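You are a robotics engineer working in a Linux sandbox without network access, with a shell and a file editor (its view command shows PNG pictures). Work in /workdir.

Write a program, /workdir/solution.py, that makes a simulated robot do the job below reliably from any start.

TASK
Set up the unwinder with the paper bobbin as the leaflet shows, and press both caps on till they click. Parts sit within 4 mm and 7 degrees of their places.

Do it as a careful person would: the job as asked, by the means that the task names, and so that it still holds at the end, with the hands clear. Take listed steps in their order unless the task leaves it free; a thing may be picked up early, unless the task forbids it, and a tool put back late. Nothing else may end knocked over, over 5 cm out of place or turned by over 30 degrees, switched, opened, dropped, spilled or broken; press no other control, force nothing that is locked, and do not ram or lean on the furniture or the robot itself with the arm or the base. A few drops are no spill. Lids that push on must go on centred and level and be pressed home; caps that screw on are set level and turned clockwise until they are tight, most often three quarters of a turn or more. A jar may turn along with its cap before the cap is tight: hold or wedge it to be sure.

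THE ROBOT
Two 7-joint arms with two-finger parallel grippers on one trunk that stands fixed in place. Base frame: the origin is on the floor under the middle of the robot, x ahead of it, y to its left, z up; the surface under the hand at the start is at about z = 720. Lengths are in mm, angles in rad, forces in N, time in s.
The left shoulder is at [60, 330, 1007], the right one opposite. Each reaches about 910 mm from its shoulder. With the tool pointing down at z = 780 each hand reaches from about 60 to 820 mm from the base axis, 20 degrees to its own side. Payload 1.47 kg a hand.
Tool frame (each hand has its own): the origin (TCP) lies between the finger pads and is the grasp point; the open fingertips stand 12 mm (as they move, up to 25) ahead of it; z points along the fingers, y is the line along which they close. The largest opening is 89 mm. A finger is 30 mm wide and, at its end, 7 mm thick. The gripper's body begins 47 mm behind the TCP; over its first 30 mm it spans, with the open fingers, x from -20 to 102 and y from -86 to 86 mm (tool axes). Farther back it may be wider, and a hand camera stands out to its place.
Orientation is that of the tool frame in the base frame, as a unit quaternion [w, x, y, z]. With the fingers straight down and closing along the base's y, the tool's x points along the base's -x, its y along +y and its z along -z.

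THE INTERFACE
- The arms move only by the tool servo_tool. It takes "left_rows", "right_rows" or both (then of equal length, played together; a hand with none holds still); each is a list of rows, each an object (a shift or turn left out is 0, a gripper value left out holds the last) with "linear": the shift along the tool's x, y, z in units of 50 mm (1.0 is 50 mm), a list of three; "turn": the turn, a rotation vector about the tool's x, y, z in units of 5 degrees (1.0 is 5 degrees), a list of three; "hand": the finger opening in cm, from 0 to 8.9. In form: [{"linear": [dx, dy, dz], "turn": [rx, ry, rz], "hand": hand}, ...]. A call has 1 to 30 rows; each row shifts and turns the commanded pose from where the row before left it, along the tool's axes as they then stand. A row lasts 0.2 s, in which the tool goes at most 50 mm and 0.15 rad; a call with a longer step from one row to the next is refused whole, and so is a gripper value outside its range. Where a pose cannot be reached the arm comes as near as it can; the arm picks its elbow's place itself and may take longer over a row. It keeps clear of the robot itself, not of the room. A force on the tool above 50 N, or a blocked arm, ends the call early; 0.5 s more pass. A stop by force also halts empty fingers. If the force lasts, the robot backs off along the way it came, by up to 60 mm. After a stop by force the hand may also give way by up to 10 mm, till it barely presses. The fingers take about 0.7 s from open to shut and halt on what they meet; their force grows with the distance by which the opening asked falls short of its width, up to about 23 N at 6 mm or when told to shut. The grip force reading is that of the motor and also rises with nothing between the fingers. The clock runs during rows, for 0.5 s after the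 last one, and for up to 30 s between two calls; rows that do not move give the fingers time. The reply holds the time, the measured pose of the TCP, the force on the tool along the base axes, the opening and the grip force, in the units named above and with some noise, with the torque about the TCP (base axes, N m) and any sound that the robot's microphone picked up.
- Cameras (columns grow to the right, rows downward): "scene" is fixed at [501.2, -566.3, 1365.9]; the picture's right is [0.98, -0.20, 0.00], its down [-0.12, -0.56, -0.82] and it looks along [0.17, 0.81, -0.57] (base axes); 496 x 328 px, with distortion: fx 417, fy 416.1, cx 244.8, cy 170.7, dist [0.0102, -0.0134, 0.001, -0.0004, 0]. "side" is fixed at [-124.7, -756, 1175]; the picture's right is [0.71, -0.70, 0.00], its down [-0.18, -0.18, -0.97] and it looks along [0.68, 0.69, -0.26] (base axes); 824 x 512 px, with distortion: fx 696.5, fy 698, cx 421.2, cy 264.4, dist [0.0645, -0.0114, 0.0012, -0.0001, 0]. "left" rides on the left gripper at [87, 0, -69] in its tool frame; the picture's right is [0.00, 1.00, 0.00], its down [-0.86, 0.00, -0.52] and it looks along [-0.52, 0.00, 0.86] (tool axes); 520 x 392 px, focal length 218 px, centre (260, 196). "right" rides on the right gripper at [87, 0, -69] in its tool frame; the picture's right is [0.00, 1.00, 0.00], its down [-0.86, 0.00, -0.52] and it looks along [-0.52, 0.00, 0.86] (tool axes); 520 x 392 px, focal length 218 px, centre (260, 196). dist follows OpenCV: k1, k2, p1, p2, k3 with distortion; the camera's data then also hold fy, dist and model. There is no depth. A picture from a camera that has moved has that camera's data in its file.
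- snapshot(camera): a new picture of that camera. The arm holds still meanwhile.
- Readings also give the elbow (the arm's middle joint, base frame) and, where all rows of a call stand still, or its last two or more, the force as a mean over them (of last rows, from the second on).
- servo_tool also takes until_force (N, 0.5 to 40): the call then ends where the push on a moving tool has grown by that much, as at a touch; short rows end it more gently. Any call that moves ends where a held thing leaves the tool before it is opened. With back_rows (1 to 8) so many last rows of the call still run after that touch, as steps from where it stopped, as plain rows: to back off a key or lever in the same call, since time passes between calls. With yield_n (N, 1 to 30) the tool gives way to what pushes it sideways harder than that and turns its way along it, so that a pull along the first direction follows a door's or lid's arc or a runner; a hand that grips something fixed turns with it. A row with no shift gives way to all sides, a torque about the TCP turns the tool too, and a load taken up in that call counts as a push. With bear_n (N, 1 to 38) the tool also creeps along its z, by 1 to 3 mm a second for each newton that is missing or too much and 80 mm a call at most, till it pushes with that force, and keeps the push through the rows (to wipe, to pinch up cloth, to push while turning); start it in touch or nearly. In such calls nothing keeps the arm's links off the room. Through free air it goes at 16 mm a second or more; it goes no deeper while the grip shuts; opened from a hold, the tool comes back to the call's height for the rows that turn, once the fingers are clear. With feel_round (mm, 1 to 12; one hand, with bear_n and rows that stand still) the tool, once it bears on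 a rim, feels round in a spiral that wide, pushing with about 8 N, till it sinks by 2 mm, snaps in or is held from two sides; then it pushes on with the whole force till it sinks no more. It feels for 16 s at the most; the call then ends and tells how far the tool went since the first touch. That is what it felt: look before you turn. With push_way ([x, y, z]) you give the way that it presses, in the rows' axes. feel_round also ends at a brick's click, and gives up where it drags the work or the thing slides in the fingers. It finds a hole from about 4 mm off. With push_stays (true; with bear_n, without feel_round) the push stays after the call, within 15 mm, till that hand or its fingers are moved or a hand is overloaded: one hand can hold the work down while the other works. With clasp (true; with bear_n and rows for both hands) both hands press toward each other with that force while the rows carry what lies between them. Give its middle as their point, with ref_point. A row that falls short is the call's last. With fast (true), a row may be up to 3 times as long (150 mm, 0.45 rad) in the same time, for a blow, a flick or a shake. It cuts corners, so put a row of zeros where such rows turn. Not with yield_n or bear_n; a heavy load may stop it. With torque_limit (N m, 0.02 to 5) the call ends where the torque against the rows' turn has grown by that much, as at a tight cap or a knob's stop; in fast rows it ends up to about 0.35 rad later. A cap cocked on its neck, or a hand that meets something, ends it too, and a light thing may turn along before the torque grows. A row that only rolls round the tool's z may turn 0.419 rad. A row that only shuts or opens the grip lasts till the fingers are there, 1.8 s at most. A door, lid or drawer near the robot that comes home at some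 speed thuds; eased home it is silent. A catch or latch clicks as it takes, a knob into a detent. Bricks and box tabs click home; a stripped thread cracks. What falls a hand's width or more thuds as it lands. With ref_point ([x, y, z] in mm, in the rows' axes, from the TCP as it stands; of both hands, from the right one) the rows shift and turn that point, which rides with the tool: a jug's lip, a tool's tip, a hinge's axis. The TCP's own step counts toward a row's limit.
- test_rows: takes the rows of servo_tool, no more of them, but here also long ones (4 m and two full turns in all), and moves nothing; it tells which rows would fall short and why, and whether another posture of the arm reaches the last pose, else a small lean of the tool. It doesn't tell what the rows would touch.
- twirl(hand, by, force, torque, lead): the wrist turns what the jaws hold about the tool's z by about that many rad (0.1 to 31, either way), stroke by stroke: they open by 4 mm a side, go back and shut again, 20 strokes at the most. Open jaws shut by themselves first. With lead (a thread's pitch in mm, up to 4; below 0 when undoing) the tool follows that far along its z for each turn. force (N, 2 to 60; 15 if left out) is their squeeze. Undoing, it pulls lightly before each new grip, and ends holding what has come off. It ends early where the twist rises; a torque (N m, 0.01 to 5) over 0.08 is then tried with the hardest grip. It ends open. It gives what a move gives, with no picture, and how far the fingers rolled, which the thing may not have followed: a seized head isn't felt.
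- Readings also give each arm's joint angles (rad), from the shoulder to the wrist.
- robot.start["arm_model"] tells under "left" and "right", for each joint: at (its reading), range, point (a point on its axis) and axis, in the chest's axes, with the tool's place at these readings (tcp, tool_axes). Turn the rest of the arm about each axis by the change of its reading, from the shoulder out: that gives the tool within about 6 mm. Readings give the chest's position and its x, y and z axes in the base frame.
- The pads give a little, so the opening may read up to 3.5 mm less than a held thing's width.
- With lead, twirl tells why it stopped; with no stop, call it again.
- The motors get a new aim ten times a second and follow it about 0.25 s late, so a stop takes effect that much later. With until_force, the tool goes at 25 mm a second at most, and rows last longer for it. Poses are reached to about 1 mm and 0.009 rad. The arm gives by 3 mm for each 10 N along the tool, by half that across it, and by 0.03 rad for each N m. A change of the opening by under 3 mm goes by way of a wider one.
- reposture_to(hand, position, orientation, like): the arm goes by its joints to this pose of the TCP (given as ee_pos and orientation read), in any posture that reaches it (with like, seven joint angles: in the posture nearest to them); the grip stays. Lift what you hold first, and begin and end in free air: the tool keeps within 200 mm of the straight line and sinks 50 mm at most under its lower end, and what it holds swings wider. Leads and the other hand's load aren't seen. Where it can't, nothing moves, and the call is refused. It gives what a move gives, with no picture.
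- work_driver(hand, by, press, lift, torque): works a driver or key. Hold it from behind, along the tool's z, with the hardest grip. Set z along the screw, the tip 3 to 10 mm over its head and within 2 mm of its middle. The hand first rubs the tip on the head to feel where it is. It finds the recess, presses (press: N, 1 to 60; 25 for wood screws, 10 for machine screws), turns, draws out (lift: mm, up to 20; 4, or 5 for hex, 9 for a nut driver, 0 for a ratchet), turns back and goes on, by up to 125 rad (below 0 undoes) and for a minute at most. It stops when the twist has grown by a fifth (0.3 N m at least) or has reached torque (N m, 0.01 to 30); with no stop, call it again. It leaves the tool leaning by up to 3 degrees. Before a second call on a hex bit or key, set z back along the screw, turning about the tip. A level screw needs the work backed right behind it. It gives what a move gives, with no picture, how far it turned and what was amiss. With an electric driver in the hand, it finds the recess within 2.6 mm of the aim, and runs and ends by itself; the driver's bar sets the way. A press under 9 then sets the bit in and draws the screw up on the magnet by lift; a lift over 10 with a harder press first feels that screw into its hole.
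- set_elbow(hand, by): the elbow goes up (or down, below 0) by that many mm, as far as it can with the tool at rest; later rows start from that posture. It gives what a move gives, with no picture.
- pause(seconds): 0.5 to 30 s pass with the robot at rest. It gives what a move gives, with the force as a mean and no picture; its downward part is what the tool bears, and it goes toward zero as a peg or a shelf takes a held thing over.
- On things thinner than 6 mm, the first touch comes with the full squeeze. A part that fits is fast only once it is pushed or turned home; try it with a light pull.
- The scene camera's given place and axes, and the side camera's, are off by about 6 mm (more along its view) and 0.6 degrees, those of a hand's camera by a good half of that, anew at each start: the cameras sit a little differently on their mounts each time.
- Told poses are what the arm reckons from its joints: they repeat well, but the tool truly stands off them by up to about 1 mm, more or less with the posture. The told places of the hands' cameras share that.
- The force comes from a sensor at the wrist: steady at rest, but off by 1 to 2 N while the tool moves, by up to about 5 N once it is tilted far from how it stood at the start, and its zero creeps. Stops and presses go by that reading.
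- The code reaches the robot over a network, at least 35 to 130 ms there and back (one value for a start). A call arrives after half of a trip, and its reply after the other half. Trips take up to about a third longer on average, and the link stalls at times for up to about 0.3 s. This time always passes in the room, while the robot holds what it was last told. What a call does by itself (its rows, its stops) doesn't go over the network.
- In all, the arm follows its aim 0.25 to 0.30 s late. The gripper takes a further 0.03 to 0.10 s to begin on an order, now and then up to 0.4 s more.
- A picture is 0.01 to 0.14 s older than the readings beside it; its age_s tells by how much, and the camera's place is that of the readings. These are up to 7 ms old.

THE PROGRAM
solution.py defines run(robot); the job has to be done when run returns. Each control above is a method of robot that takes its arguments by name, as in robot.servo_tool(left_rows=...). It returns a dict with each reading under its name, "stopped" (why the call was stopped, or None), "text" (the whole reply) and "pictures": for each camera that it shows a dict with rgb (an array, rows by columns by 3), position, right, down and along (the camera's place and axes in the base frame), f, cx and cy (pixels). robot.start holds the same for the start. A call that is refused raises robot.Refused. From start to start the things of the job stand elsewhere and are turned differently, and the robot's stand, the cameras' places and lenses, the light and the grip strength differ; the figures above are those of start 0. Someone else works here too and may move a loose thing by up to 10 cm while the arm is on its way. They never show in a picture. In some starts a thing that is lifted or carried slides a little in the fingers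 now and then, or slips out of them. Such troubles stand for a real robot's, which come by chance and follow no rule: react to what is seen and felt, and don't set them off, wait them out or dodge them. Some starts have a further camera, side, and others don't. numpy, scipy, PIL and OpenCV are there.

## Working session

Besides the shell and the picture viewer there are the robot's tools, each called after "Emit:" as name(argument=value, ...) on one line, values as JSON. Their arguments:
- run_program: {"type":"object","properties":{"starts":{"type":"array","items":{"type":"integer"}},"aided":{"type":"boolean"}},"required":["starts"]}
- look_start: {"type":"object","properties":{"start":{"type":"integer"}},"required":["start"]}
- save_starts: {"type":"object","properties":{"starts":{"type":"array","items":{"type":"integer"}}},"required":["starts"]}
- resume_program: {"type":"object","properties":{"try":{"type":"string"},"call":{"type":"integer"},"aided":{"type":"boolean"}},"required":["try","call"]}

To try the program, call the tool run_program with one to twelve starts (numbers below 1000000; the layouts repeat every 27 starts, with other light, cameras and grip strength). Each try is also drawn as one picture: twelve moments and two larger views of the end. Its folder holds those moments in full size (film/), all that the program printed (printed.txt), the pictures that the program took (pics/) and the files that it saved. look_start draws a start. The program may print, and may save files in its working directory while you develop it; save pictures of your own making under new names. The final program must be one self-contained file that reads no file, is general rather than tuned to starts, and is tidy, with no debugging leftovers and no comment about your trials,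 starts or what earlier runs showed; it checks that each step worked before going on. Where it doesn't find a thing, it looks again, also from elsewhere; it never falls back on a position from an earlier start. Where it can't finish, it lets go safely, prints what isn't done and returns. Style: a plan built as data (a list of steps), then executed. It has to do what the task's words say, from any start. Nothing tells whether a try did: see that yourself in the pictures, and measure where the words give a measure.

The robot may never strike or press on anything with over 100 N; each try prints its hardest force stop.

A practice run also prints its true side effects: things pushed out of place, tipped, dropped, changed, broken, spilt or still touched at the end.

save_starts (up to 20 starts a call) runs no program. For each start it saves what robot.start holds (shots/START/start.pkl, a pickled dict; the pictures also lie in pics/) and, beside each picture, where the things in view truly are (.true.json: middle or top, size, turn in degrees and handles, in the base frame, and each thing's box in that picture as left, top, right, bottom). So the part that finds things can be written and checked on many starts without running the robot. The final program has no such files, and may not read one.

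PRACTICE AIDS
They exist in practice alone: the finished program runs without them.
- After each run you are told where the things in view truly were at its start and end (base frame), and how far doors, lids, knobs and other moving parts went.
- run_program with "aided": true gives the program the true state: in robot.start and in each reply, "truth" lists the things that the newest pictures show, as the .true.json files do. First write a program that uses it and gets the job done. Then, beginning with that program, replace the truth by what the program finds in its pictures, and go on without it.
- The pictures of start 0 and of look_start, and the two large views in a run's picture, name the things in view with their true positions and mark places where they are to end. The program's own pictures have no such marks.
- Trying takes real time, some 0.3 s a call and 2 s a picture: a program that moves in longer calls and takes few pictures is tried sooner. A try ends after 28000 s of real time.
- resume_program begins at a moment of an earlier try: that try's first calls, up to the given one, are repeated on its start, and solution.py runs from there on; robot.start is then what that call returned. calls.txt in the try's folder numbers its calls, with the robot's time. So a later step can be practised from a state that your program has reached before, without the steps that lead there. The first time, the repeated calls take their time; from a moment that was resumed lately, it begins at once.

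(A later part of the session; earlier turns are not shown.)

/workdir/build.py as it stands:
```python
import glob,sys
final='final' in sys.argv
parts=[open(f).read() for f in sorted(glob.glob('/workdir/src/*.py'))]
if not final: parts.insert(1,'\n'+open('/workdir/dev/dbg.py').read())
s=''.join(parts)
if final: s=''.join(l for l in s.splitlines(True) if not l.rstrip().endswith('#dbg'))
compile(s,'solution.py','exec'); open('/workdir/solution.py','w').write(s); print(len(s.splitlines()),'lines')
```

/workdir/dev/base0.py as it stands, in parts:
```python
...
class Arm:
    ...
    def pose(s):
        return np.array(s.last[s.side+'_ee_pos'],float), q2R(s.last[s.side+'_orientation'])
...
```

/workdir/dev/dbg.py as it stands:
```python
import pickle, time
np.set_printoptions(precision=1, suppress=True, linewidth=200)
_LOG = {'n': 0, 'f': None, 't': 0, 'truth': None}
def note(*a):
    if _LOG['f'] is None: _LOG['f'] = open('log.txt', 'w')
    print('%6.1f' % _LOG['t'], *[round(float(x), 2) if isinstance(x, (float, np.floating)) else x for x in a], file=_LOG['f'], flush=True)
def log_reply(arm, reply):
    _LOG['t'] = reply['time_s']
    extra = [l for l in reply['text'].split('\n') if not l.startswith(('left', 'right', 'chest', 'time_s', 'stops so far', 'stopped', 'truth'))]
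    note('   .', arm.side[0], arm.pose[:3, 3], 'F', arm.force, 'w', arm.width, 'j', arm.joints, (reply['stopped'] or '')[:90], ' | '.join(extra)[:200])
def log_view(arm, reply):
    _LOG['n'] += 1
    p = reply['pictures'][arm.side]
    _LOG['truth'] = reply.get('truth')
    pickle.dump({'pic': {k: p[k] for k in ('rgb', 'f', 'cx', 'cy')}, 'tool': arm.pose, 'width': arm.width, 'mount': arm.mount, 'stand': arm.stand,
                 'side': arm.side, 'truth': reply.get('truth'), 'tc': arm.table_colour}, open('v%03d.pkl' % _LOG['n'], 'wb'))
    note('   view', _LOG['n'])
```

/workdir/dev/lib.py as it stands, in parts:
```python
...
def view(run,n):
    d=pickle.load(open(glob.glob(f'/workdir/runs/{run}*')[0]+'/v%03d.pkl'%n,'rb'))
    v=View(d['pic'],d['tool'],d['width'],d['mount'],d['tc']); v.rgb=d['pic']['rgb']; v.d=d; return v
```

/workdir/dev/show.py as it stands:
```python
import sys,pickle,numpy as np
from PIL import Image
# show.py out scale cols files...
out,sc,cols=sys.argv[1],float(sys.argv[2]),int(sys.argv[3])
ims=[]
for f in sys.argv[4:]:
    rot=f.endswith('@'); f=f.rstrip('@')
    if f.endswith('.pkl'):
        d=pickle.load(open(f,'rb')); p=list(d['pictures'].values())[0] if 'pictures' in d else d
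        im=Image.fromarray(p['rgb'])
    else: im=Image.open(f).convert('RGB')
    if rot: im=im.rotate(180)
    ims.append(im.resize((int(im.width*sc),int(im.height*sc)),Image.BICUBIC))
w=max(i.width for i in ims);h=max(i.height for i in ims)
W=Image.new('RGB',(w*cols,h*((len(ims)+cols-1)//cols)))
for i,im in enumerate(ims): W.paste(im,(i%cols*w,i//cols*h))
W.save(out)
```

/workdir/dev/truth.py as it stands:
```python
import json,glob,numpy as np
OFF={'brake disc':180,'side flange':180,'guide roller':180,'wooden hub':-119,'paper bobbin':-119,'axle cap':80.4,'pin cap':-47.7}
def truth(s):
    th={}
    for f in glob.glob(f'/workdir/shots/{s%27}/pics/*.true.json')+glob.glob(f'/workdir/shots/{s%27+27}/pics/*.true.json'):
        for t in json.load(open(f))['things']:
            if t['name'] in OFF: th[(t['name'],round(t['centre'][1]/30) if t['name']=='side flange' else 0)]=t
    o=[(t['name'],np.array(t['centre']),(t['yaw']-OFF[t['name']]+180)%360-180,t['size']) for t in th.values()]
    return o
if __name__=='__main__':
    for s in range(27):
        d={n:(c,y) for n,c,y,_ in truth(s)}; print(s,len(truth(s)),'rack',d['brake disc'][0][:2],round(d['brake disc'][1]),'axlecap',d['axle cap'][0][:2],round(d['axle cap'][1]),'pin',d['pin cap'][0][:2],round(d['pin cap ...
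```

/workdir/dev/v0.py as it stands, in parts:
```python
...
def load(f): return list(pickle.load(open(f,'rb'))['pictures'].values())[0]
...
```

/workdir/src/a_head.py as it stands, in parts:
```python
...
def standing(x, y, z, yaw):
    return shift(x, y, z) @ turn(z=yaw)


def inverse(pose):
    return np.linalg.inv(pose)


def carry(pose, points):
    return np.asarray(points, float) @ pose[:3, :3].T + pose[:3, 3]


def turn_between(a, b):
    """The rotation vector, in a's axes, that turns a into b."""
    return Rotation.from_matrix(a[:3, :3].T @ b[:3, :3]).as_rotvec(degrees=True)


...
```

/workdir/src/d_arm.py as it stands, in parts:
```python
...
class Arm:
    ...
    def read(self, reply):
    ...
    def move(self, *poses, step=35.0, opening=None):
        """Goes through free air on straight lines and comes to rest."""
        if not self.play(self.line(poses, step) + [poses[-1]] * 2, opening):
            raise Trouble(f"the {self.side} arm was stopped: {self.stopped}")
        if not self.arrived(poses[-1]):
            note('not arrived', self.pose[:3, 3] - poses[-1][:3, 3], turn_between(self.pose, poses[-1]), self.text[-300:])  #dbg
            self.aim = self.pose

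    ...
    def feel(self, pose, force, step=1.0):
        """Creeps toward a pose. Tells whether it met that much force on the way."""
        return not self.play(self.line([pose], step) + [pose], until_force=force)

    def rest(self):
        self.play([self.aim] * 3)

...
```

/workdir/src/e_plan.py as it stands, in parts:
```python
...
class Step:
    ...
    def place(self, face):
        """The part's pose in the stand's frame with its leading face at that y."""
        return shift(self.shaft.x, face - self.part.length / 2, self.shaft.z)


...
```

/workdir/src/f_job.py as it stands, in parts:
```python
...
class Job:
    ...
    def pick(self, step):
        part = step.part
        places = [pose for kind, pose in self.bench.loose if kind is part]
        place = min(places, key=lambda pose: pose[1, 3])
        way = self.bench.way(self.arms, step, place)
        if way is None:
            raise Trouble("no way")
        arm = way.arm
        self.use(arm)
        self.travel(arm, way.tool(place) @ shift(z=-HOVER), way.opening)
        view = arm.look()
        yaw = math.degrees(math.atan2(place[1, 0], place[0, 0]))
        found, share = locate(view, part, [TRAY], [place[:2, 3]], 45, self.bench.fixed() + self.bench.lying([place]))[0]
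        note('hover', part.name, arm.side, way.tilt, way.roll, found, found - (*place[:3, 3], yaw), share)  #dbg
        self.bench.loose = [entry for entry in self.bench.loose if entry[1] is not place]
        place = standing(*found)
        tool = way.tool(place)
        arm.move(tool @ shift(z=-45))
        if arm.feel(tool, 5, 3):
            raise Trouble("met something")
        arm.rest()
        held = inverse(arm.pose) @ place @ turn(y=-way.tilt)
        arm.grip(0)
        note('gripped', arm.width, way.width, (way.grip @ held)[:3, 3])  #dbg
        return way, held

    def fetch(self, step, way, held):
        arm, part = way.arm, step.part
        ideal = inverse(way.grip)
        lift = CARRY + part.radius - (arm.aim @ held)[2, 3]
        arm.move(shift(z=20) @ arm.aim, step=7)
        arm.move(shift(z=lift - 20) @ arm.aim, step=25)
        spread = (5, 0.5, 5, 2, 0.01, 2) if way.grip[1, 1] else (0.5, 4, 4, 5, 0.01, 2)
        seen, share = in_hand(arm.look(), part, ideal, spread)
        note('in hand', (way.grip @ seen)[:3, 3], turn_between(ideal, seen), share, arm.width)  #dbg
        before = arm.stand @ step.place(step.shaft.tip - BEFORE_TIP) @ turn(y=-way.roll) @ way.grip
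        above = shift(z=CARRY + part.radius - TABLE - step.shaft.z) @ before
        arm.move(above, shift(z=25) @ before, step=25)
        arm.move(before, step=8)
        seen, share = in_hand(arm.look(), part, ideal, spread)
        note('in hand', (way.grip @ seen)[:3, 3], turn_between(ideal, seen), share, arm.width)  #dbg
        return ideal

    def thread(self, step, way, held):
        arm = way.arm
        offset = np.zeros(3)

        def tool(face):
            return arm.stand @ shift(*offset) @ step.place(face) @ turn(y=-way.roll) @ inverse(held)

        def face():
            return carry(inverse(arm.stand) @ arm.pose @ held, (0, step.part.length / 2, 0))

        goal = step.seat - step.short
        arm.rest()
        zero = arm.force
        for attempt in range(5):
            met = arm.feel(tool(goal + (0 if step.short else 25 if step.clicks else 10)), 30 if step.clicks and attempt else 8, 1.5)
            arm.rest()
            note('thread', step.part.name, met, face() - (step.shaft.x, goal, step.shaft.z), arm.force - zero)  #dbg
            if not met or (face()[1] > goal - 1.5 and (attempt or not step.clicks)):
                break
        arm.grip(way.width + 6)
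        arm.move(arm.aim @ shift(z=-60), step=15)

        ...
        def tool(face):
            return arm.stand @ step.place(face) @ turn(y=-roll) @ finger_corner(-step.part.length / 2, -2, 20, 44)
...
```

View /workdir/runs/010_start1/film.png

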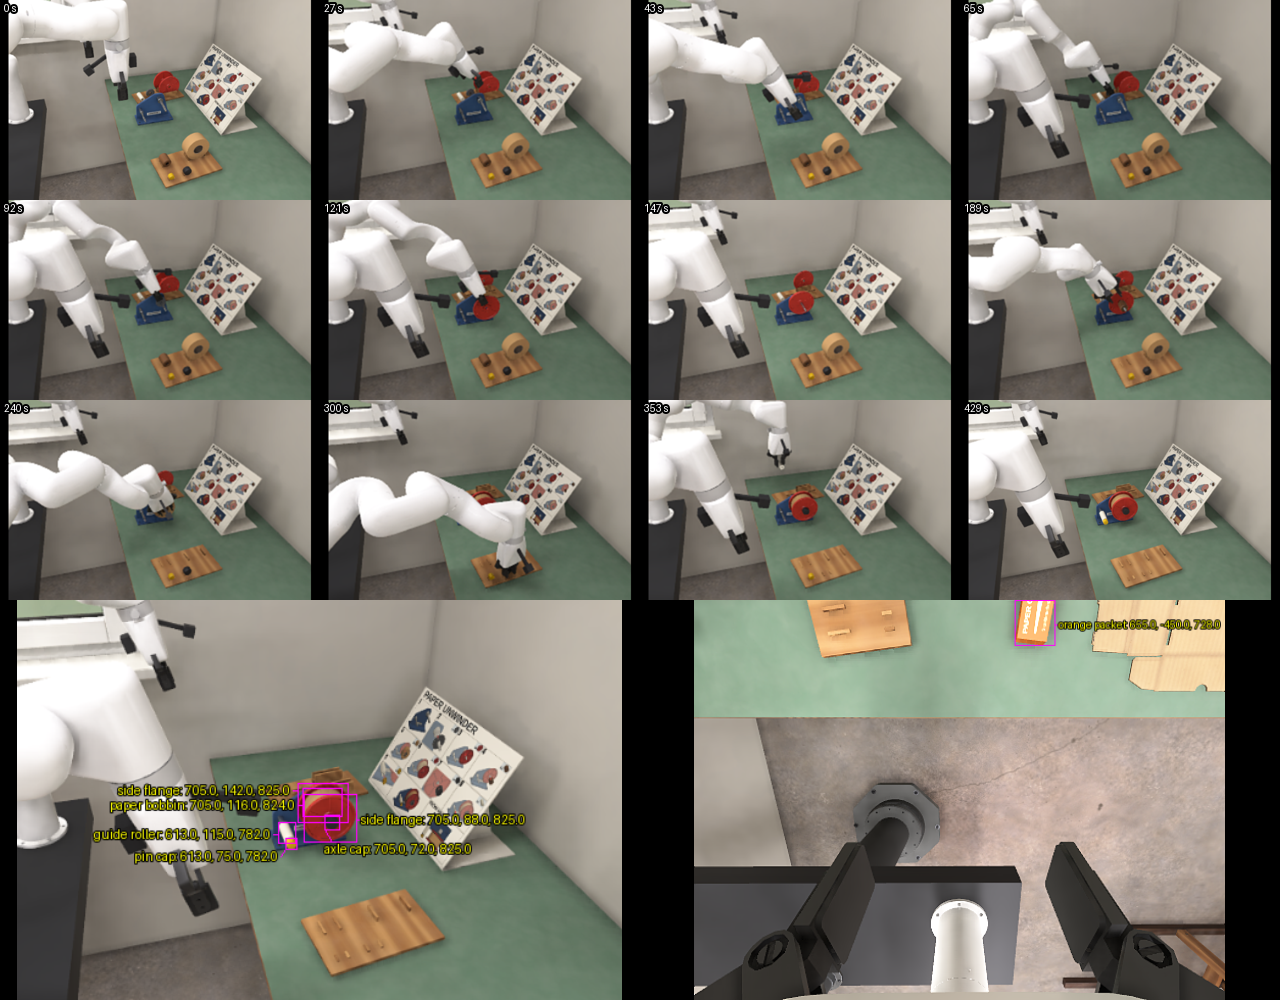

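```bash
cd /workdir; dev/lg 010 309 332 | grep -v '^right\|^chest'; dev/lg 010 405 422| grep -v '^right\|^chest'; tail -5 runs/010_start1/calls.txt | cut -c1-200; grep -n 'heard' runs/010_start1/log.txt | sed 's/ j .*heard/ heard/'; ls runs/010_start1/ | tail -3
```

```text
 310.2    . r [698.   46.  841.7] F [0.5 0.  0.7] w 29.6  
 310.2    view 34
 310.2 in hand [ 0.2 -0.7  2.9] [-3.   0.  -0.4] 0.94 29.6
 311.6    . r [698.1  46.  841.8] F [ 0.5 -0.2  0.8] w 29.6  
 315.1    . r [698.   59.7 841.2] F [-0.4 -2.2  0.6] w 29.2 row 14 (right hand): the force on the tool changed by as much as was asked; the 
 316.3    . r [697.8  59.6 841.2] F [-0.9 -3.1 -0.1] w 29.2  
 316.3 thread axle cap True [-0.1 -3.6 -0.7] [-1.4 -2.9 -0.9]
 319.9    . r [698.   62.1 841.1] F [-1.  -2.4  0.2] w 28.8 row 15 (right hand): the force on the tool changed by as much as was asked; the heard: snap
 321.1    . r [698.   62.1 841.1] F [-1.4 -2.5  0.4] w 28.8  
 321.1 thread axle cap True [ 0.2 -1.6 -1.3] [-1.9 -2.3 -0.4]
 324.4    . r [698.1  62.6 841.2] F [-0.5 -2.   0.1] w 28.8 row 13 (right hand): the force on the tool changed by as much as was asked; the 
 325.6    . r [698.1  62.3 841. ] F [-1.7 -2.6  0.7] w 28.8  
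 325.6 thread axle cap True [ 0.4 -1.5 -1.5] [-2.2 -2.4 -0.1]
 327.0    . r [698.6  62.7 840.6] F [0.5 0.  1.1] w 35.2  
 329.0    . r [673.6  65.1 895.5] F [ 0.7 -0.6  0.9] w 35.2  
 329.0    view 35
 330.9    . r [674.6  67.  979.5] F [ 0.5 -0.2  1. ] w 35.2  
 330.9 not arrived [ 2.1  4.4 -0.5] [ 0.7 -1.7  0. ] 35.2
 406.3    . r [604.1  48.9 800.6] F [0.6 0.4 0.9] w 20.4  
 406.3    view 42
 406.3 in hand [-0.1 -0.1  2.3] [-0.3 -0.   0.2] 0.61 20.4
 407.7    . r [604.2  48.9 800.7] F [0.5 0.5 1.1] w 20.4  
 411.6    . r [605.2  66.1 799.4] F [ 2.4  0.6 -2.1] w 20.4 row 16 (right hand): the force on the tool changed by as much as was asked; the heard: snap
 412.8    . r [605.3  66.  799.5] F [ 3.6  3.  -4.4] w 20.4  
 412.8 thread pin cap True [ 0.9 -0.2 -1.2] [ 3.1  2.5 -5.5]
 416.9    . r [605.8  70.  798.3] F [ 0.1 -1.2  0.1] w 20.0 row 18 (right hand): the force on the tool changed by as much as was asked; the 
 418.2    . r [605.8  70.  798.4] F [-0.7 -2.4  0.7] w 20.0  
 418.2 thread pin cap True [ 1.5  3.  -3.1] [-1.2 -2.9 -0.4]
 419.2    . r [606.   70.5 798.3] F [0.5 0.1 0.7] w 25.6  
 421.2    . r [581.4  72.7 852.4] F [0.6 0.1 0.5] w 25.6  
 421.2 not arrived [ 2.3  2.7 -2.7] [ 0.8 -2.5 -0.2] 25.6
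 421.2    view 43
219 421.2 s servo_tool
220 421.3 s snapshot
221 423.2 s servo_tool
222 426.8 s reposture_to
223 428.6 s servo_tool
210: 319.9    . r [698.   62.1 841.1] F [-1.  -2.4  0.2] w 28.8 heard: snap
275: 411.6    . r [605.2  66.1 799.4] F [ 2.4  0.6 -2.1] w 20.4 heard: snap
v041.pkl
v042.pkl
v043.pkl
```

```bash
cd /workdir; python3 - <<'E'
import pickle
print(pickle.load(open('/workdir/runs/010_start1/v034.pkl','rb'))['truth'])
s=open('dev/dbg.py').read()
s=s.replace("(reply['stopped'] or '')[:90]","('FELT ' + reply['stopped'][-42:] if 'as was asked' in reply['stopped'] else reply['stopped']) if reply['stopped'] else ''")
s+='''def true_place(part, near):
    t = _LOG['truth'] or []
    t = t['things'] if isinstance(t, dict) else t
    c = [np.array(x['centre']) for x in t if x['name'] == part.name]
    return min(c, key=lambda p: np.linalg.norm(p - near)) if c else np.full(3, np.nan)
def true_miss(part, pose):
    return carry(inverse(pose), true_place(part, pose[:3, 3]))
'''
open('dev/dbg.py','w').write(s)
s=open('src/f_job.py').read()
s=s.replace("turn_between(ideal, seen), share, arm.width)  #dbg","turn_between(ideal, seen), share, arm.width, 'true', true_miss(part, arm.pose @ ideal))  #dbg")
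s=s.replace("found - (*place[:3, 3], yaw), share)  #dbg","found - (*place[:3, 3], yaw), share, 'true', true_miss(part, standing(*found)))  #dbg")
s=s.replace('''        for attempt in range(5):
            met = arm.feel(tool(goal + (0 if step.short else 25 if step.clicks else 10)), 30 if step.clicks and attempt else 8, 1.5)
            arm.rest()
''','''        for attempt in range(3):
            met = arm.feel(tool(goal + (0 if step.short else 25 if step.clicks else 10)), 8 + 7 * attempt, 1.5 if step.clicks else 3)
            snapped = "heard: snap" in arm.text
            arm.rest()
''').replace("(face()[1] > goal - 1.5 and (attempt or not step.clicks))","(snapped if step.clicks else face()[1] > goal - 2)")
open('src/f_job.py','w').write(s)
s=open('src/d_arm.py').read()
s=s.replace(", self.text[-300:])  #dbg",")  #dbg")
open('src/d_arm.py','w').write(s)
E
python3 build.py
```

```text
[{'name': 'brake disc', 'centre': [705.0, 151.0, 824.0], 'size': [47.0, 47.0, 9.0], 'yaw': -1.0, 'tilt': 90, 'foot_top_z': [797.0, 852.0]}, {'name': 'side flange', 'centre': [705.0, 88.0, 825.0], 'size': [118.0, 118.0, 9.0], 'yaw': 0.0, 'tilt': 90, 'foot_top_z': [765.0, 885.0]}, {'name': 'wooden hub', 'centre': [705.0, 115.0, 824.0], 'size': [35.0, 35.0, 45.0], 'yaw': 0.0, 'tilt': 90, 'foot_top_z': [800.0, 849.0]}, {'name': 'paper bobbin', 'centre': [705.0, 116.0, 824.0], 'size': [98.0, 98.0, 44.0], 'yaw': -1.0, 'tilt': 90, 'foot_top_z': [772.0, 875.0]}, {'name': 'side flange', 'centre': [705.0, 142.0, 825.0], 'size': [118.0, 118.0, 9.0], 'yaw': -180.0, 'tilt': 90, 'foot_top_z': [759.0, 890.0]}, {'name': 'guide roller', 'centre': [654.0, 354.0, 740.0], 'size': [24.0, 24.0, 62.0], 'yaw': -75.0, 'tilt': 90, 'foot_top_z': [728.0, 752.0]}, {'name': 'axle cap', 'centre': [705.0, 57.0, 826.0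], 'size': [29.0, 29.0, 18.0], 'yaw': 1.0, 'tilt': 92, 'foot_top_z': [806.0, 845.0]}, {'name': 'pin cap', 'centre': [637.0, -219.0, 739.0], 'size': [20.0, 20.0, 16.0], 'yaw': 6.0, 'tilt': 90, 'foot_top_z': [728.0, 749.0]}, {'name': 'bobbin cradle', 'centre': [716.0, -164.0, 730.0], 'size': [150.0, 240.0, 20.0], 'yaw': -83.0, 'tilt': 0, 'foot_top_z': [720.0, 740.0]}, {'name': 'leaflet', 'centre': [1019.0, 179.0, 853.0], 'size': [420.0, 193.0, 265.0], 'yaw': -87.0, 'tilt': 0, 'foot_top_z': [720.0, 985.0]}, {'name': 'flange rack', 'centre': [754.0, 367.0, 739.0], 'size': [130.0, 260.0, 38.0], 'yaw': -82.0, 'tilt': 0, 'foot_top_z': [720.0, 758.0]}]
1046 lines
```

Emit:
run_program(starts=[2,4,14,25], aided=true)

```text
start 2: the program ran to its end; ended at 187 s after 106 calls; force stops 0; side effects: none; picture: runs/011_start2/film.png
truly, at the start (base frame, mm): brake disc middle [693.0, 383.0, 752.0], turned 152.0 degrees; side flange middle [793.0, 369.0, 787.0], turned 152.0 degrees; wooden hub middle [661.0, -64.0, 746.0], turned -113.0 degrees; paper bobbin middle [791.0, -57.0, 777.0], turned -113.0 degrees; side flange middle [760.0, 307.0, 787.0], turned 152.0 degrees; guide roller middle [644.0, 408.0, 740.0], turned 152.0 degrees; axle cap middle [724.0, -139.0, 742.0], turned 87.0 degrees; pin cap middle [659.0, -144.0, 738.0], turned -42.0 degrees
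truly, at the end (base frame, mm): brake disc middle [705.0, 101.0, 825.0], turned 0.0 degrees; side flange middle [793.0, 369.0, 787.0], turned -132.0 degrees; wooden hub middle [705.0, 65.0, 825.0], turned 0.0 degrees; paper bobbin middle [791.0, -58.0, 778.0], turned -175.0 degrees; side flange middle [705.0, 92.0, 825.0], turned -180.0 degrees; guide roller middle [644.0, 408.0, 740.0], turned 154.0 degrees; axle cap middle [723.0, -140.0, 743.0], turned 6.0 degrees; pin cap middle [658.0, -145.0, 739.0], turned 5.0 degrees; bobbin cradle middle [739.0, -92.0, 730.0], turned -85.0 degrees; leaflet middle [1010.0, 61.0, 853.0], turned -87.0 degrees
the right arm was stopped: stopped in row 8 (right hand): the held thing left the tool; the commanded pose is now the measured one

start 4: the program ran to its end; ended at 368 s after 216 calls; force stops 0; side effects: none; picture: runs/011_start4/film.png
truly, at the start (base frame, mm): brake disc middle [632.0, 397.0, 752.0], turned -180.0 degrees; side flange middle [727.0, 433.0, 787.0], turned -180.0 degrees; wooden hub middle [685.0, 38.0, 746.0], turned -107.0 degrees; paper bobbin middle [813.0, 60.0, 777.0], turned -107.0 degrees; side flange middle [727.0, 363.0, 787.0], turned -180.0 degrees; guide roller middle [577.0, 397.0, 740.0], turned -180.0 degrees; axle cap middle [755.0, -30.0, 742.0], turned 93.0 degrees; pin cap middle [692.0, -42.0, 738.0], turned -35.0 degrees
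truly, at the end (base frame, mm): brake disc middle [705.0, 201.0, 824.0], turned 0.0 degrees; side flange middle [705.0, 138.0, 825.0], turned 0.0 degrees; wooden hub middle [705.0, 165.0, 824.0], turned 0.0 degrees; paper bobbin middle [705.0, 166.0, 823.0], turned 180.0 degrees; side flange middle [705.0, 192.0, 825.0], turned -180.0 degrees; guide roller middle [613.0, 165.0, 782.0], turned 0.0 degrees; axle cap middle [705.0, 122.0, 825.0], turned 0.0 degrees; pin cap middle [613.0, 125.0, 782.0], turned 0.0 degrees; orange packet middle [655.0, -400.0, 728.0], turned -6.0 degrees; flange rack middle [677.0, 398.0, 739.0], turned -90.0 degrees

start 14: the program ran to its end; ended at 379 s after 215 calls; force stops 0; side effects: none; picture: runs/011_start14/film.png
truly, at the start (base frame, mm): brake disc middle [661.0, 474.0, 752.0], turned 180.0 degrees; side flange middle [756.0, 508.0, 787.0], turned 180.0 degrees; wooden hub middle [591.0, -30.0, 746.0], turned -116.0 degrees; paper bobbin middle [721.0, -29.0, 777.0], turned -116.0 degrees; side flange middle [756.0, 438.0, 787.0], turned 180.0 degrees; guide roller middle [606.0, 474.0, 740.0], turned 180.0 degrees; axle cap middle [650.0, -109.0, 742.0], turned 84.0 degrees; pin cap middle [585.0, -111.0, 738.0], turned -44.0 degrees; brown mailer left front ear middle [566.0, -547.0, 721.0], turned to -0.0 degrees (shut 90.0, open 0.0); brown mailer front wall middle [565.0, -650.0, 721.0], turned to 0.0 degrees (shut 90.0, open 0.0); brown mailer left wall top middle [645.0, -508.0, 721.0], turned to 0.0 degrees (shut 90.0, open 0.0); brown mailer left inner wall middle [645.0, -478.0, 721.0], turned to 0.0 degrees (shut 90.0, open 0.0); brown mailer left outer wall middle [645.0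, -539.0, 721.0], turned to -0.0 degrees (shut 90.0, open 0.0); brown mailer middle [645.0, -650.0, 721.0], turned -90.0 degrees; orange packet middle [655.0, -350.0, 728.0], turned -6.0 degrees; flange rack middle [706.0, 473.0, 739.0], turned -90.0 degrees
truly, at the end (base frame, mm): brake disc middle [705.0, 251.0, 825.0], turned -1.0 degrees; side flange middle [705.0, 187.0, 825.0], turned 7.0 degrees; wooden hub middle [705.0, 214.0, 825.0], turned 0.0 degrees; paper bobbin middle [705.0, 215.0, 823.0], turned -1.0 degrees; side flange middle [705.0, 242.0, 825.0], turned -180.0 degrees; guide roller middle [613.0, 215.0, 782.0], turned 0.0 degrees; axle cap middle [705.0, 172.0, 825.0], turned 0.0 degrees; pin cap middle [613.0, 175.0, 782.0], turned 0.0 degrees; orange packet middle [655.0, -350.0, 728.0], turned -6.0 degrees; brown mailer left front ear middle [566.0, -547.0, 721.0], turned to -0.0 degrees (shut 90.0, open 0.0); brown mailer left inner wall middle [645.0, -478.0, 721.0], turned to 0.0 degrees (shut 90.0, open 0.0)
truly, parts that move: brown mailer left front ear turns from 90 (shut) to 0 (open) degrees: -0 at the start, -0 to -0 on the way, -0 at the end; brown mailer front wall turns from 90 (shut) to 0 (open) degrees: 0 at the start, 0 to 0 on the way, 0 at the end; brown mailer left wall top turns from 90 (shut) to 0 (open) degrees: 0 at the start, 0 to 0 on the way, 0 at the end; brown mailer left inner wall turns from 90 (shut) to 0 (open) degrees: 0 at the start, 0 to 0 on the way, 0 at the end; brown mailer left outer wall turns from 90 (shut) to 0 (open) degrees: -0 at the start, -0 to -0 on the way, -0 at the end; brown mailer left back ear turns from 90 (shut) to 0 (open) degrees: 0 at the start, 0 to 0 on the way, 0 at the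 end

start 25: the program ran to its end; ended at 379 s after 221 calls; force stops 0; side effects: none; picture: runs/011_start25/film.png
truly, at the start (base frame, mm): brake disc middle [694.0, 485.0, 752.0], turned 149.0 degrees; side flange middle [794.0, 466.0, 787.0], turned 149.0 degrees; wooden hub middle [695.0, 49.0, 746.0], turned -137.0 degrees; paper bobbin middle [817.0, 3.0, 777.0], turned -137.0 degrees; side flange middle [758.0, 406.0, 787.0], turned 149.0 degrees; guide roller middle [647.0, 513.0, 740.0], turned 149.0 degrees; axle cap middle [722.0, -45.0, 742.0], turned 63.0 degrees; pin cap middle [660.0, -24.0, 738.0], turned -66.0 degrees; bobbin cradle middle [755.0, -8.0, 730.0], turned -108.0 degrees
truly, at the end (base frame, mm): brake disc middle [705.0, 201.0, 825.0], turned 0.0 degrees; side flange middle [705.0, 138.0, 825.0], turned -1.0 degrees; wooden hub middle [705.0, 165.0, 824.0], turned 0.0 degrees; paper bobbin middle [705.0, 166.0, 823.0], turned 180.0 degrees; side flange middle [705.0, 192.0, 825.0], turned -1.0 degrees; guide roller middle [613.0, 165.0, 782.0], turned 0.0 degrees; axle cap middle [705.0, 122.0, 825.0], turned 0.0 degrees; pin cap middle [613.0, 125.0, 782.0], turned 0.0 degrees; orange packet middle [655.0, -400.0, 728.0], turned -6.0 degrees
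```

```bash
cd /workdir; for s in 2 4 14 25; do echo == $s; W=150 dev/lg 011_start$s | grep -v 'cand\|gripped\|wall'; done
```

```text
== 2
  17.8 stand left [705.1 206.7 720.4   0.1] [-3.9  1.1  3.7] 0.94
  35.0 stand right [705.7 205.9 720.7   0. ] [-1.  -0.1  5.4] 0.81
  54.7 hover brake disc left 25 25 [694.5 484.3 751.5 -30.2] [ 0.4 -1.2 -0.   0.7] 0.54 true [-0.7  0.4  0.5]
  66.0 in hand [0.9 0.1 1.9] [0.3 0.  0.6] 0.94 8.7 true [-1.1 -0.2  0. ]
  72.8 in hand [0.7 0.1 1.7] [0.5 0.  0.8] 0.97 8.7 true [-0.4  0.5 -0.1]
  83.5 thread brake disc True [ 0.2 -1.1  0.1] [ 0.2 -0.5  0. ]
  91.5 hover side flange left 25 25 [758.8 405.2 787.  -30.9] [ 0.8 -1.2 -0.  -0. ] 0.28 true [-1.1  0.3  0. ]
 103.0 in hand [-0.7  0.1  2.6] [-0.1 -0.  -0. ] 1.0 9.1 true [-2.3 -0.2  0.4]
 109.5 in hand [-0.8 -0.   2.5] [-0.1 -0.   0.1] 1.0 8.7 true [-1.6 -0.6  0.6]
 114.7 thread side flange True [  1.3 -63.1   0.2] [ 2.8 -0.9 -0.2]
 121.6 thread side flange False [ 1.7 -0.8  0.1] [ 7.7 -9.9 -2.8]
 137.0 hover wooden hub right 0 25 [695.5  47.7 745.5 -19.3] [-0.  -1.8  0.  -1.7] 0.39 true [-0.9  1.   0.5]
 148.7 in hand [ 0.1 -0.3  0.9] [-0.3  0.  -0.3] 0.82 35.3 true [-0.9  2.2  0.7]
 153.4 in hand [ 0.  -0.3  1. ] [-0.1 -0.  -0.3] 0.83 35.3 true [-0.9  2.6  0.4]
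 161.8 thread wooden hub True [ 0.6 -2.5 -1.1] [-0.5 -0.4 -0.2]
 164.4 thread wooden hub True [ 0.6 -2.4 -1.1] [-0.7 -0.6 -0.2]
 167.3 thread wooden hub True [ 0.8 -2.2 -1.2] [-2.2 -2.3  0.4]
 172.0 not arrived [ 2.3  1.9 -0.3] [ 0.6 -0.8 -0.1]
 175.5 hover paper bobbin right 55 35 [819.    1.2 777.1 -18.6] [ 0.2 -2.4  0.   1.2] 0.29 true [-2.4  1.1  0.9]
 187.7 in hand [-0.3 -0.2  1.9] [-0.1  0.   0.2] 0.88 44.1 true [-1.7  1.9  1.6]
 192.8 in hand [0.1 0.1 2.1] [ 0.1  0.  -0.3] 0.83 44.1 true [-1.4  1.5  1. ]
 199.9 thread paper bobbin False [ 0.2 -0.4 -0.1] [ 1.3 -0.2 -0.7]
 214.1 push True [ 0.5 -0.3 -0.1]
 225.4 hover side flange left 25 25 [794.8 465.5 787.  -30.8] [ 0.1 -1.2 -0.   0.5] 0.49 true [-1.8 -0.4  0. ]
 236.9 in hand [-0.7 -0.1  2.7] [-0.1  0.  -0.2] 0.95 8.7 true [-1.1 -0.9  1. ]
 244.0 in hand [-0.4 -0.2  2.9] [-0.   0.   0.1] 0.96 8.7 true [-1.9 -0.1  1.2]
 249.8 thread side flange True [ 1.   0.8 -0.8] [-0.1 -1.2  0.2]
 262.4 hover axle cap right 0 25 [722.2 -46.4 742.5 -15.3] [ 0.7 -1.6  0.   3.3] 0.6 true [-0.5  1.3  0.5]
 273.6 in hand [ 0.3 -0.9  0.6] [-0.3 -0.  -0.7] 0.83 29.6 true [-0.9  0.4  0.1]
 278.8 in hand [ 0.1 -1.   0.7] [-0.4 -0.  -0.3] 0.92 29.6 true [-0.   1.2 -0.2]
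 283.9 thread axle cap True [-0.4 -9.  -0.3] [-0.8 -0.4 -1.1]
 286.9    . r [698.3 107.5 841. ] F [ 0.3  0.  -1.4] w 29.3 FELT e row's line, as far along as the tool got heard: snap
 288.1 thread axle cap True [-0.1 -1.3 -0.9] [-1.3 -2.4 -2. ]
 302.0 hover guide roller left 0 35 [646.6 512.7 740.1 -30.9] [-0.3 -1.1  0.   0.2] 0.79 true [ 0.2  0.5 -0.1]
 313.4 in hand [ 0.  -0.7  1.1] [-0.  -0.   0.1] 0.87 23.6 true [0.1 0.5 0.3]
 320.9 in hand [ 0.1 -0.5  1.1] [ 0.5 -0.   0. ] 1.0 23.2 true [-0.3  0.   0.4]
 329.9 thread guide roller True [ 0.4 -1.1 -0.3] [ 0.  -0.3 -0.1]
 342.9 hover pin cap right 0 25 [661.  -24.8 738.  -17.9] [ 0.7 -1.5  0.   1.2] 0.41 true [-1.2  0.5  1. ]
 354.4 in hand [-0.  -0.1  0.6] [-0.5  0.   0.1] 0.57 20.5 true [-1.3  0.8 -0.5]
 359.4 in hand [ 0.1 -0.3  0.6] [ 0.1  0.  -0. ] 0.66 20.5 true [-0.3  0.9  0.6]
 365.5 thread pin cap True [ 0.1 -2.4 -0.4] [-0.5 -0.4 -1.7]
 367.7    . r [605.1 114.7 800.1] F [-1.  -1.2 -0.8] w 20.5 FELT e row's line, as far along as the tool got heard: snap
 368.9 thread pin cap True [ 0.3 -1.1 -0.6] [ 0.1  0.  -2.7]
== 4
  17.6 stand left [705.2 206.1 720.4   0. ] [-1.6  2.2 -7.6] 0.91
  34.5 stand right [706.2 206.1 720.5  -0.1] [ 1.1 -1.6 -6.8] 0.91
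  55.1 hover brake disc left 15 25 [632.4 396.8 751.5   0.7] [ 1.  -0.6 -0.   0.4] 0.62 true [-0.4  0.2  0.5]
  66.6 in hand [ 0.3 -0.1  0.3] [-0.1  0.  -0.2] 0.94 8.8 true [-0.3  0.3 -0.7]
  72.7 in hand [ 0.4 -0.   0.3] [-0.5  0.  -0.3] 1.0 8.8 true [-0.2  0.2 -0. ]
  83.3 thread brake disc True [-0.4 -0.6  0. ] [-0.5  0.1 -0.3]
  91.9 hover side flange left 25 25 [728.2 362.6 787.    0.5] [ 1.5  0.2 -0.   0.1] 0.41 true [-1.2  0.5  1. ]
 103.3 in hand [ 0.1 -0.   2.1] [0.1 0.  0.2] 0.91 8.8 true [-0.1 -0.2  1. ]
 109.5 in hand [ 0.5 -0.   2.1] [-0.1  0.   0.1] 0.98 8.8 true [-0.6 -0.3  0.1]
 119.5 thread side flange False [ 0.3 -0.1 -0.5] [ 4.1 -9.7 -3.7]
 132.4 hover wooden hub right 8 45 [685.8  38.  745.5  13.2] [ 0.8 -0.1  0.   6.4] 0.42 true [-0.7  0.2  0.5]
 143.8 in hand [ 0.1 -0.2  0.8] [0.4 0.  0. ] 0.91 35.6 true [-0.4  0.4  0.1]
 148.7 in hand [ 0.1 -0.3  0.7] [ 0.7 -0.   0.3] 0.91 35.6 true [-1.5  0.1  0.3]
 157.2 thread wooden hub True [-0.  -0.4 -0.1] [-0.4 -0.5  0. ]
 166.7 hover paper bobbin right 45 35 [815.8  59.6 777.1  11.1] [-0.2 -0.9  0.1  0.2] 0.32 true [-2.6  0.9 -0.1]
 178.8 in hand [0.3 0.  3.1] [0.2 0.  0.3] 0.8 44.0 true [-1.5  1.1  0.9]
 183.7 in hand [ 0.9 -0.1  3.6] [-0.   0.   0.1] 0.82 44.0 true [-1.9  0.4  1.2]
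 190.7 thread paper bobbin False [-0.4 -0.1 -0.3] [ 0.1 -0.1 -0.1]
 205.2 push True [-0.2 -0.   0.6]
 215.9 hover side flange left 25 25 [727.9 432.3 787.    0.4] [ 1.6 -0.3 -0.  -0.1] 0.47 true [-0.9  0.7  1. ]
 227.5 in hand [-1.8  0.3  0.8] [ 0.2  0.  -0.1] 0.94 8.8 true [-1.  -0.  -0.3]
 234.0 in hand [-0.4  0.   1.8] [-0.1  0.   0.1] 1.0 8.8 true [-1.2 -0.   0.5]
 239.8 thread side flange True [0.6 0.3 0.1] [-0.3 -0.7  0.3]
 252.1 hover axle cap right 15 35 [755.5 -29.4 742.5   4.8] [-0.7  0.9  0.  -8.7] 0.49 true [-0.6 -0.6 -0.5]
 264.0 in hand [ 0.  -0.9  3.4] [-2.5  0.  -0.8] 0.98 30.4 true [-0.3  1.4  0.2]
 268.9 in hand [ 0.1 -0.7  3. ] [-2.5 -0.  -0. ] 0.85 30.4 true [-0.4  1.8  1. ]
 274.9 thread axle cap True [-0.3 -3.3 -0.6] [ 0.5 -2.4 -0.3]
 277.0    . r [693.5 111.6 842.9] F [ 0.3 -1.2 -0.5] w 30.0 FELT e row's line, as far along as the tool got heard: snap
 278.2 thread axle cap True [ 0.1 -1.6 -0.6] [ 0.2 -0.3 -2.5]
 291.8 hover guide roller left 0 35 [577.1 396.7 740.    0.6] [1.6 0.2 0.  0.4] 0.75 true [-0.1  0.3 -0. ]
 303.6 in hand [-0.  -0.7  0.2] [ 0.7 -0.   0.1] 0.74 23.6 true [-0.3 -0.3 -1. ]
 310.1 in hand [ 0.1 -0.6  0.2] [ 0.9 -0.   0. ] 1.0 23.6 true [ 0.3  0.1 -0.7]
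 319.1 thread guide roller True [-0.1 -0.4  0.1] [ 0.1 -0.2 -0.8]
 331.3 hover pin cap right 0 25 [691.9 -41.8 738.   22.9] [ 0.2  0.7  0.  10.1] 0.42 true [-0.9  0.2  1. ]
 342.9 in hand [-0.  -0.5  3.8] [0.3 0.  0.1] 1.0 20.4 true [-0.2  1.1  1.4]
 348.4 in hand [ 0.  -0.4  3.9] [ 0.3 -0.  -0.2] 0.79 20.4 true [-0.3  1.4  2.1]
 354.8 thread pin cap True [ 0.7 -3.3 -1.7] [ 2.6 -1.8 -3.2]
 357.0    . r [605.5 112.4 799.8] F [ 2.3 -0.5 -2.9] w 20.4 FELT e row's line, as far along as the tool got heard: snap
 358.2 thread pin cap True [ 1. -2. -2.] [ 5.2  0.9 -4.4]
== 14
  21.0 stand left [705.4 255.5 720.6  -0. ] [1.8 0.1 7.4] 0.95
  38.5 not arrived [-0.4 -5.8 -0.9] [-2.1 -2.2  3.4]
  38.5 stand right [705.  255.6 720.6   0.1] [-2.  -0.7 -7.7] 0.94
  40.1 not arrived [ -2.   -0.9 -60. ] [-0.   0.   0.1]
  55.3 hover brake disc left 25 25 [660.2 473.2 751.5  -0.2] [-1.1  0.8  0.   0. ] 0.42 true [0.8 0.8 0.5]
  67.1 in hand [2.2 0.1 1. ] [0.3 0.  0.3] 0.95 8.9 true [ 0.8  0.7 -0.7]
  73.5 in hand [2.6 0.1 1.4] [0.4 0.  0.4] 1.0 8.9 true [ 1.2  0.3 -0.7]
  84.3 thread brake disc True [-0.8 -0.4 -0.4] [-0.6 -0.9 -0.2]
  92.0 hover side flange left 25 25 [754.5 437.7 787.   -0.3] [-2.1  0.8  0.  -0. ] 0.23 true [1.4 0.3 1. ]
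 103.7 in hand [2.6 0.1 2.4] [ 0.2 -0.  -0. ] 1.0 9.2 true [ 0.3  0.1 -0.3]
 110.1 in hand [ 2.5 -0.   2.4] [ 0.1 -0.   0.2] 1.0 8.9 true [1.6 0.9 0.2]
 119.7 thread side flange True [-0.6 -0.2 -1. ] [-3.2 -0.8 -0.2]
 134.3 hover wooden hub right 0 45 [590.5 -30.4 745.5   2.1] [ 1.4  0.9  0.  -1.1] 0.54 true [0.5 0.4 0.5]
 146.5 in hand [-0.  -0.2  0.8] [ 0.5 -0.   0.2] 0.92 35.1 true [-0.4  0.6 -0.5]
 152.1 in hand [ 0.1 -0.3  0.8] [ 0.9 -0.   0.2] 0.84 35.1 true [-0.4  0.7 -0.2]
 160.8 thread wooden hub True [ 0.4 -0.2 -0.8] [-0.2 -0.9  0.1]
 170.2 hover paper bobbin right 25 45 [722.8 -29.7 777.1   2.9] [1.8 0.3 0.  0. ] 0.3 true [-2.8  0.8 -0.1]
 182.6 in hand [-0.8  0.1  3.1] [ 0.1  0.  -0.4] 0.83 44.0 true [-2.4  0.9  1.3]
 188.2 in hand [-1.   0.2  2.9] [ 0.1  0.  -0.4] 0.95 44.0 true [-2.9 -0.   0.8]
 195.4 thread paper bobbin False [0.8 0.  0.1] [ 2.5 -0.5  1.1]
 210.1 push True [-0.7 -0.5  0.8]
 223.0 hover side flange left 25 25 [757.9 507.6 787.   -0.4] [-0.1 -0.2 -0.   0. ] 0.33 true [-1.9  0.4  1. ]
 234.5 in hand [0.1 0.  3.9] [-0. -0. -0.] 0.98 8.9 true [-1.5  0.3  0.5]
 241.5 in hand [ 0.1 -0.2  3.8] [-0.1 -0.   0.3] 0.99 8.9 true [-1.3  1.   1.6]
 247.5 thread side flange True [ 1.2  2.1 -0.9] [ 0.1 -1.3 -0.4]
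 259.8 hover axle cap right 0 45 [ 649.3 -108.5  742.5    9.2] [0.9 1.  0.  4.4] 0.54 true [-0.4 -0.5 -0.5]
 271.5 in hand [ 0.  -0.7  2.9] [-3.1 -0.  -0. ] 1.0 29.2 true [ 0.2  1.2 -0.5]
 277.5 in hand [ 0.3 -0.5  2.3] [-1.9 -0.   0.4] 0.66 29.2 true [-0.1  1.5  0.1]
 283.6 thread axle cap True [-0.1 -3.  -0.7] [ 1.  -1.2  0.4]
 285.6    . r [692.9 161.  837.6] F [0.9 1.  0. ] w 28.9 FELT e row's line, as far along as the tool got heard: snap
 286.8 thread axle cap True [ 0.4 -1.6 -0.6] [ 3.2  1.6 -0.3]
 302.8 hover guide roller left 0 35 [605.9 473.5 740.   -0.2] [-0.2  0.9  0.  -0.2] 0.78 true [ 0.1  0.5 -0. ]
 314.4 in hand [-0.  -0.4  0.9] [-0.1  0.  -0.1] 0.99 23.5 true [ 0.   1.1 -0.3]
 321.1 in hand [ 0.  -0.3  1. ] [ 0.1  0.  -0. ] 0.97 23.5 true [-0.3  1.3 -0. ]
 330.6 thread guide roller True [ 0.3 -0.9  0.1] [ 0.5 -0.2  0. ]
 343.5 hover pin cap right 0 25 [ 584.4 -110.3  738.     6.1] [2.3 1.6 0.  7.8] 0.57 true [ 0.5 -0.8  1. ]
 355.5 in hand [-0.1 -0.4  1.4] [-0.2  0.  -0. ] 0.69 20.5 true [-0.2 -0.6  0.2]
 361.7 in hand [-0.2 -0.1  1.5] [-0.3  0.  -0.1] 0.57 20.5 true [-0.6 -0.5  0.2]
 366.9    . r [604.8 165.4 800.2] F [ 0.2  1.6 -1.1] w 20.5 FELT e row's line, as far along as the tool got heard: snap
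 368.1 thread pin cap True [ 0.8  0.  -0.4] [ 2.8  2.3 -3.1]
== 25
  17.8 stand left [705.1 206.7 720.4   0.1] [-3.9  1.1  3.7] 0.94
  35.0 stand right [705.7 205.9 720.7   0. ] [-1.  -0.1  5.4] 0.81
  54.7 hover brake disc left 25 25 [694.5 484.3 751.5 -30.2] [ 0.4 -1.2 -0.   0.7] 0.54 true [-0.7  0.4  0.5]
  66.0 in hand [0.9 0.1 1.9] [0.3 0.  0.6] 0.94 8.7 true [-1.1 -0.2  0. ]
  72.8 in hand [0.7 0.1 1.7] [0.5 0.  0.8] 0.97 8.7 true [-0.4  0.5 -0.1]
  83.5 thread brake disc True [ 0.2 -1.1  0.1] [ 0.2 -0.5  0. ]
  91.5 hover side flange left 25 25 [758.8 405.2 787.  -30.9] [ 0.8 -1.2 -0.  -0. ] 0.28 true [-1.1  0.3  0. ]
 103.0 in hand [-0.7  0.1  2.6] [-0.1 -0.  -0. ] 1.0 9.1 true [-2.3 -0.2  0.4]
 109.5 in hand [-0.8 -0.   2.5] [-0.1 -0.   0.1] 1.0 8.7 true [-1.6 -0.6  0.6]
 114.7 thread side flange True [  1.3 -63.1   0.2] [ 2.8 -0.9 -0.2]
 121.6 thread side flange False [ 1.7 -0.8  0.1] [ 7.7 -9.9 -2.8]
 137.0 hover wooden hub right 0 25 [695.5  47.7 745.5 -19.3] [-0.  -1.8  0.  -1.7] 0.39 true [-0.9  1.   0.5]
 148.7 in hand [ 0.1 -0.3  0.9] [-0.3  0.  -0.3] 0.82 35.3 true [-0.9  2.2  0.7]
 153.4 in hand [ 0.  -0.3  1. ] [-0.1 -0.  -0.3] 0.83 35.3 true [-0.9  2.6  0.4]
 161.8 thread wooden hub True [ 0.6 -2.5 -1.1] [-0.5 -0.4 -0.2]
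 164.4 thread wooden hub True [ 0.6 -2.4 -1.1] [-0.7 -0.6 -0.2]
 167.3 thread wooden hub True [ 0.8 -2.2 -1.2] [-2.2 -2.3  0.4]
 172.0 not arrived [ 2.3  1.9 -0.3] [ 0.6 -0.8 -0.1]
 175.5 hover paper bobbin right 55 35 [819.    1.2 777.1 -18.6] [ 0.2 -2.4  0.   1.2] 0.29 true [-2.4  1.1  0.9]
 187.7 in hand [-0.3 -0.2  1.9] [-0.1  0.   0.2] 0.88 44.1 true [-1.7  1.9  1.6]
 192.8 in hand [0.1 0.1 2.1] [ 0.1  0.  -0.3] 0.83 44.1 true [-1.4  1.5  1. ]
 199.9 thread paper bobbin False [ 0.2 -0.4 -0.1] [ 1.3 -0.2 -0.7]
 214.1 push True [ 0.5 -0.3 -0.1]
 225.4 hover side flange left 25 25 [794.8 465.5 787.  -30.8] [ 0.1 -1.2 -0.   0.5] 0.49 true [-1.8 -0.4  0. ]
 236.9 in hand [-0.7 -0.1  2.7] [-0.1  0.  -0.2] 0.95 8.7 true [-1.1 -0.9  1. ]
 244.0 in hand [-0.4 -0.2  2.9] [-0.   0.   0.1] 0.96 8.7 true [-1.9 -0.1  1.2]
 249.8 thread side flange True [ 1.   0.8 -0.8] [-0.1 -1.2  0.2]
 262.4 hover axle cap right 0 25 [722.2 -46.4 742.5 -15.3] [ 0.7 -1.6  0.   3.3] 0.6 true [-0.5  1.3  0.5]
 273.6 in hand [ 0.3 -0.9  0.6] [-0.3 -0.  -0.7] 0.83 29.6 true [-0.9  0.4  0.1]
 278.8 in hand [ 0.1 -1.   0.7] [-0.4 -0.  -0.3] 0.92 29.6 true [-0.   1.2 -0.2]
 283.9 thread axle cap True [-0.4 -9.  -0.3] [-0.8 -0.4 -1.1]
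 286.9    . r [698.3 107.5 841. ] F [ 0.3  0.  -1.4] w 29.3 FELT e row's line, as far along as the tool got heard: snap
 288.1 thread axle cap True [-0.1 -1.3 -0.9] [-1.3 -2.4 -2. ]
 302.0 hover guide roller left 0 35 [646.6 512.7 740.1 -30.9] [-0.3 -1.1  0.   0.2] 0.79 true [ 0.2  0.5 -0.1]
 313.4 in hand [ 0.  -0.7  1.1] [-0.  -0.   0.1] 0.87 23.6 true [0.1 0.5 0.3]
 320.9 in hand [ 0.1 -0.5  1.1] [ 0.5 -0.   0. ] 1.0 23.2 true [-0.3  0.   0.4]
 329.9 thread guide roller True [ 0.4 -1.1 -0.3] [ 0.  -0.3 -0.1]
 342.9 hover pin cap right 0 25 [661.  -24.8 738.  -17.9] [ 0.7 -1.5  0.   1.2] 0.41 true [-1.2  0.5  1. ]
 354.4 in hand [-0.  -0.1  0.6] [-0.5  0.   0.1] 0.57 20.5 true [-1.3  0.8 -0.5]
 359.4 in hand [ 0.1 -0.3  0.6] [ 0.1  0.  -0. ] 0.66 20.5 true [-0.3  0.9  0.6]
 365.5 thread pin cap True [ 0.1 -2.4 -0.4] [-0.5 -0.4 -1.7]
 367.7    . r [605.1 114.7 800.1] F [-1.  -1.2 -0.8] w 20.5 FELT e row's line, as far along as the tool got heard: snap
 368.9 thread pin cap True [ 0.3 -1.1 -0.6] [ 0.1  0.  -2.7]
```

```bash
cd /workdir; sed -i 's|f=$(ls -d /workdir/runs/$1\* . tail -1)/log.txt|f=$(ls -d /workdir/runs/$1* \| head -1)/log.txt|' dev/lg; sed -i "s|glob.glob(f'/workdir/runs/{run}\*')\[0\]|sorted(glob.glob(f'/workdir/runs/{run}*'))[0]|" dev/lib.py; W=150 dev/lg 011_start2 | grep 'hover\|in hand\|grip' | tail -12;  dev/lg 011_start2 170 200; python3 dev/show.py m1.png 1 3 $(ls runs/011_start2/pics/*right*png | tail -1) $(ls runs/011_start2/film/* | tail -2)
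```

```text
  69.3 in hand [1.3 0.1 1.4] [0.5 0.  0.4] 1.0 8.7 true [-0.4 -0.5  0. ]
  76.5 in hand [0.9 0.1 1. ] [0.1 0.  0.4] 1.0 8.7 true [-0.8  0.1  0.1]
  96.5 hover side flange left 25 25 [761.2 307.  787.  -27.8] [ 0.  -0.1 -0.  -0.1] 0.38 true [-1.  -0.6  0. ]
 104.6 gripped 9.3 9 [ 0.2 -0.1  0.2]
 108.9 in hand [ 0.1 -0.   2.2] [ 0.   0.  -0.1] 0.89 9.3 true [-0.7 -0.1 -0.3]
 115.8 in hand [0.1 0.1 2.3] [ 0.1  0.  -0. ] 0.99 8.7 true [-0.5  0.   0.4]
 139.1 hover wooden hub right 0 25 [661.4 -64.5 745.5   5.2] [-0.9 -0.9 -0.  -1.2] 0.42 true [-0.4  0.5  0.5]
 147.0 gripped 35.3 35.0 [-0.  -0.1 -0.4]
 151.2 in hand [ 0.1 -0.1  0.9] [-1.9 -0.   0.4] 0.94 35.3 true [-0.2  0.3 -0.4]
 156.1 in hand [ 0.2 -0.4  1.1] [-0.8 -0.   0.2] 0.95 35.3 true [-0.1  1.1 -0.4]
 174.7 hover paper bobbin right 25 25 [790.4 -57.  777.    5.8] [-2.8 -1.7  0.   1.8] 0.31 true [ 0.6 -0.1 -0. ]
 183.4 gripped 44.0 44 [-0.1  0.1  0.1]
 170.0    . r [673.   62.7 980.6] F [0.7 0.3 0.3] w 41.2  
 173.0    . r [744.9 -58.5 979.9] F [0.6 0.2 0.6] w 41.2  
 174.7    . r [743.9 -58.8 881.6] F [0.5 0.4 0.5] w 64.5  
 174.7    view 24
 174.7 hover paper bobbin right 25 25 [790.4 -57.  777.    5.8] [-2.8 -1.7  0.   1.8] 0.31 true [ 0.6 -0.1 -0. ]
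 176.4    . r [752.3 -60.8 859.4] F [0.8 0.2 0.8] w 64.5  
 180.3    . r [771.5 -59.  818.1] F [0.6 0.4 0.7] w 64.5  
 181.6    . r [771.4 -59.  818.2] F [0.6 0.3 0.6] w 64.5  
 183.4    . r [771.4 -59.  818.1] F [0.4 0.3 0.6] w 44.0  
 183.4 gripped 44.0 44 [-0.1  0.1  0.1]
 185.1    . r [771.1 -59.2 838.3] F [ 0.7  0.1 -1.6] w 44.0  
 187.4    . r [771.1 -58.6 993.8] F [0.2 0.  1.7] w 0.0 row 8 (right hand): the held thing left the tool; the commanded pose is now the measured one 
```

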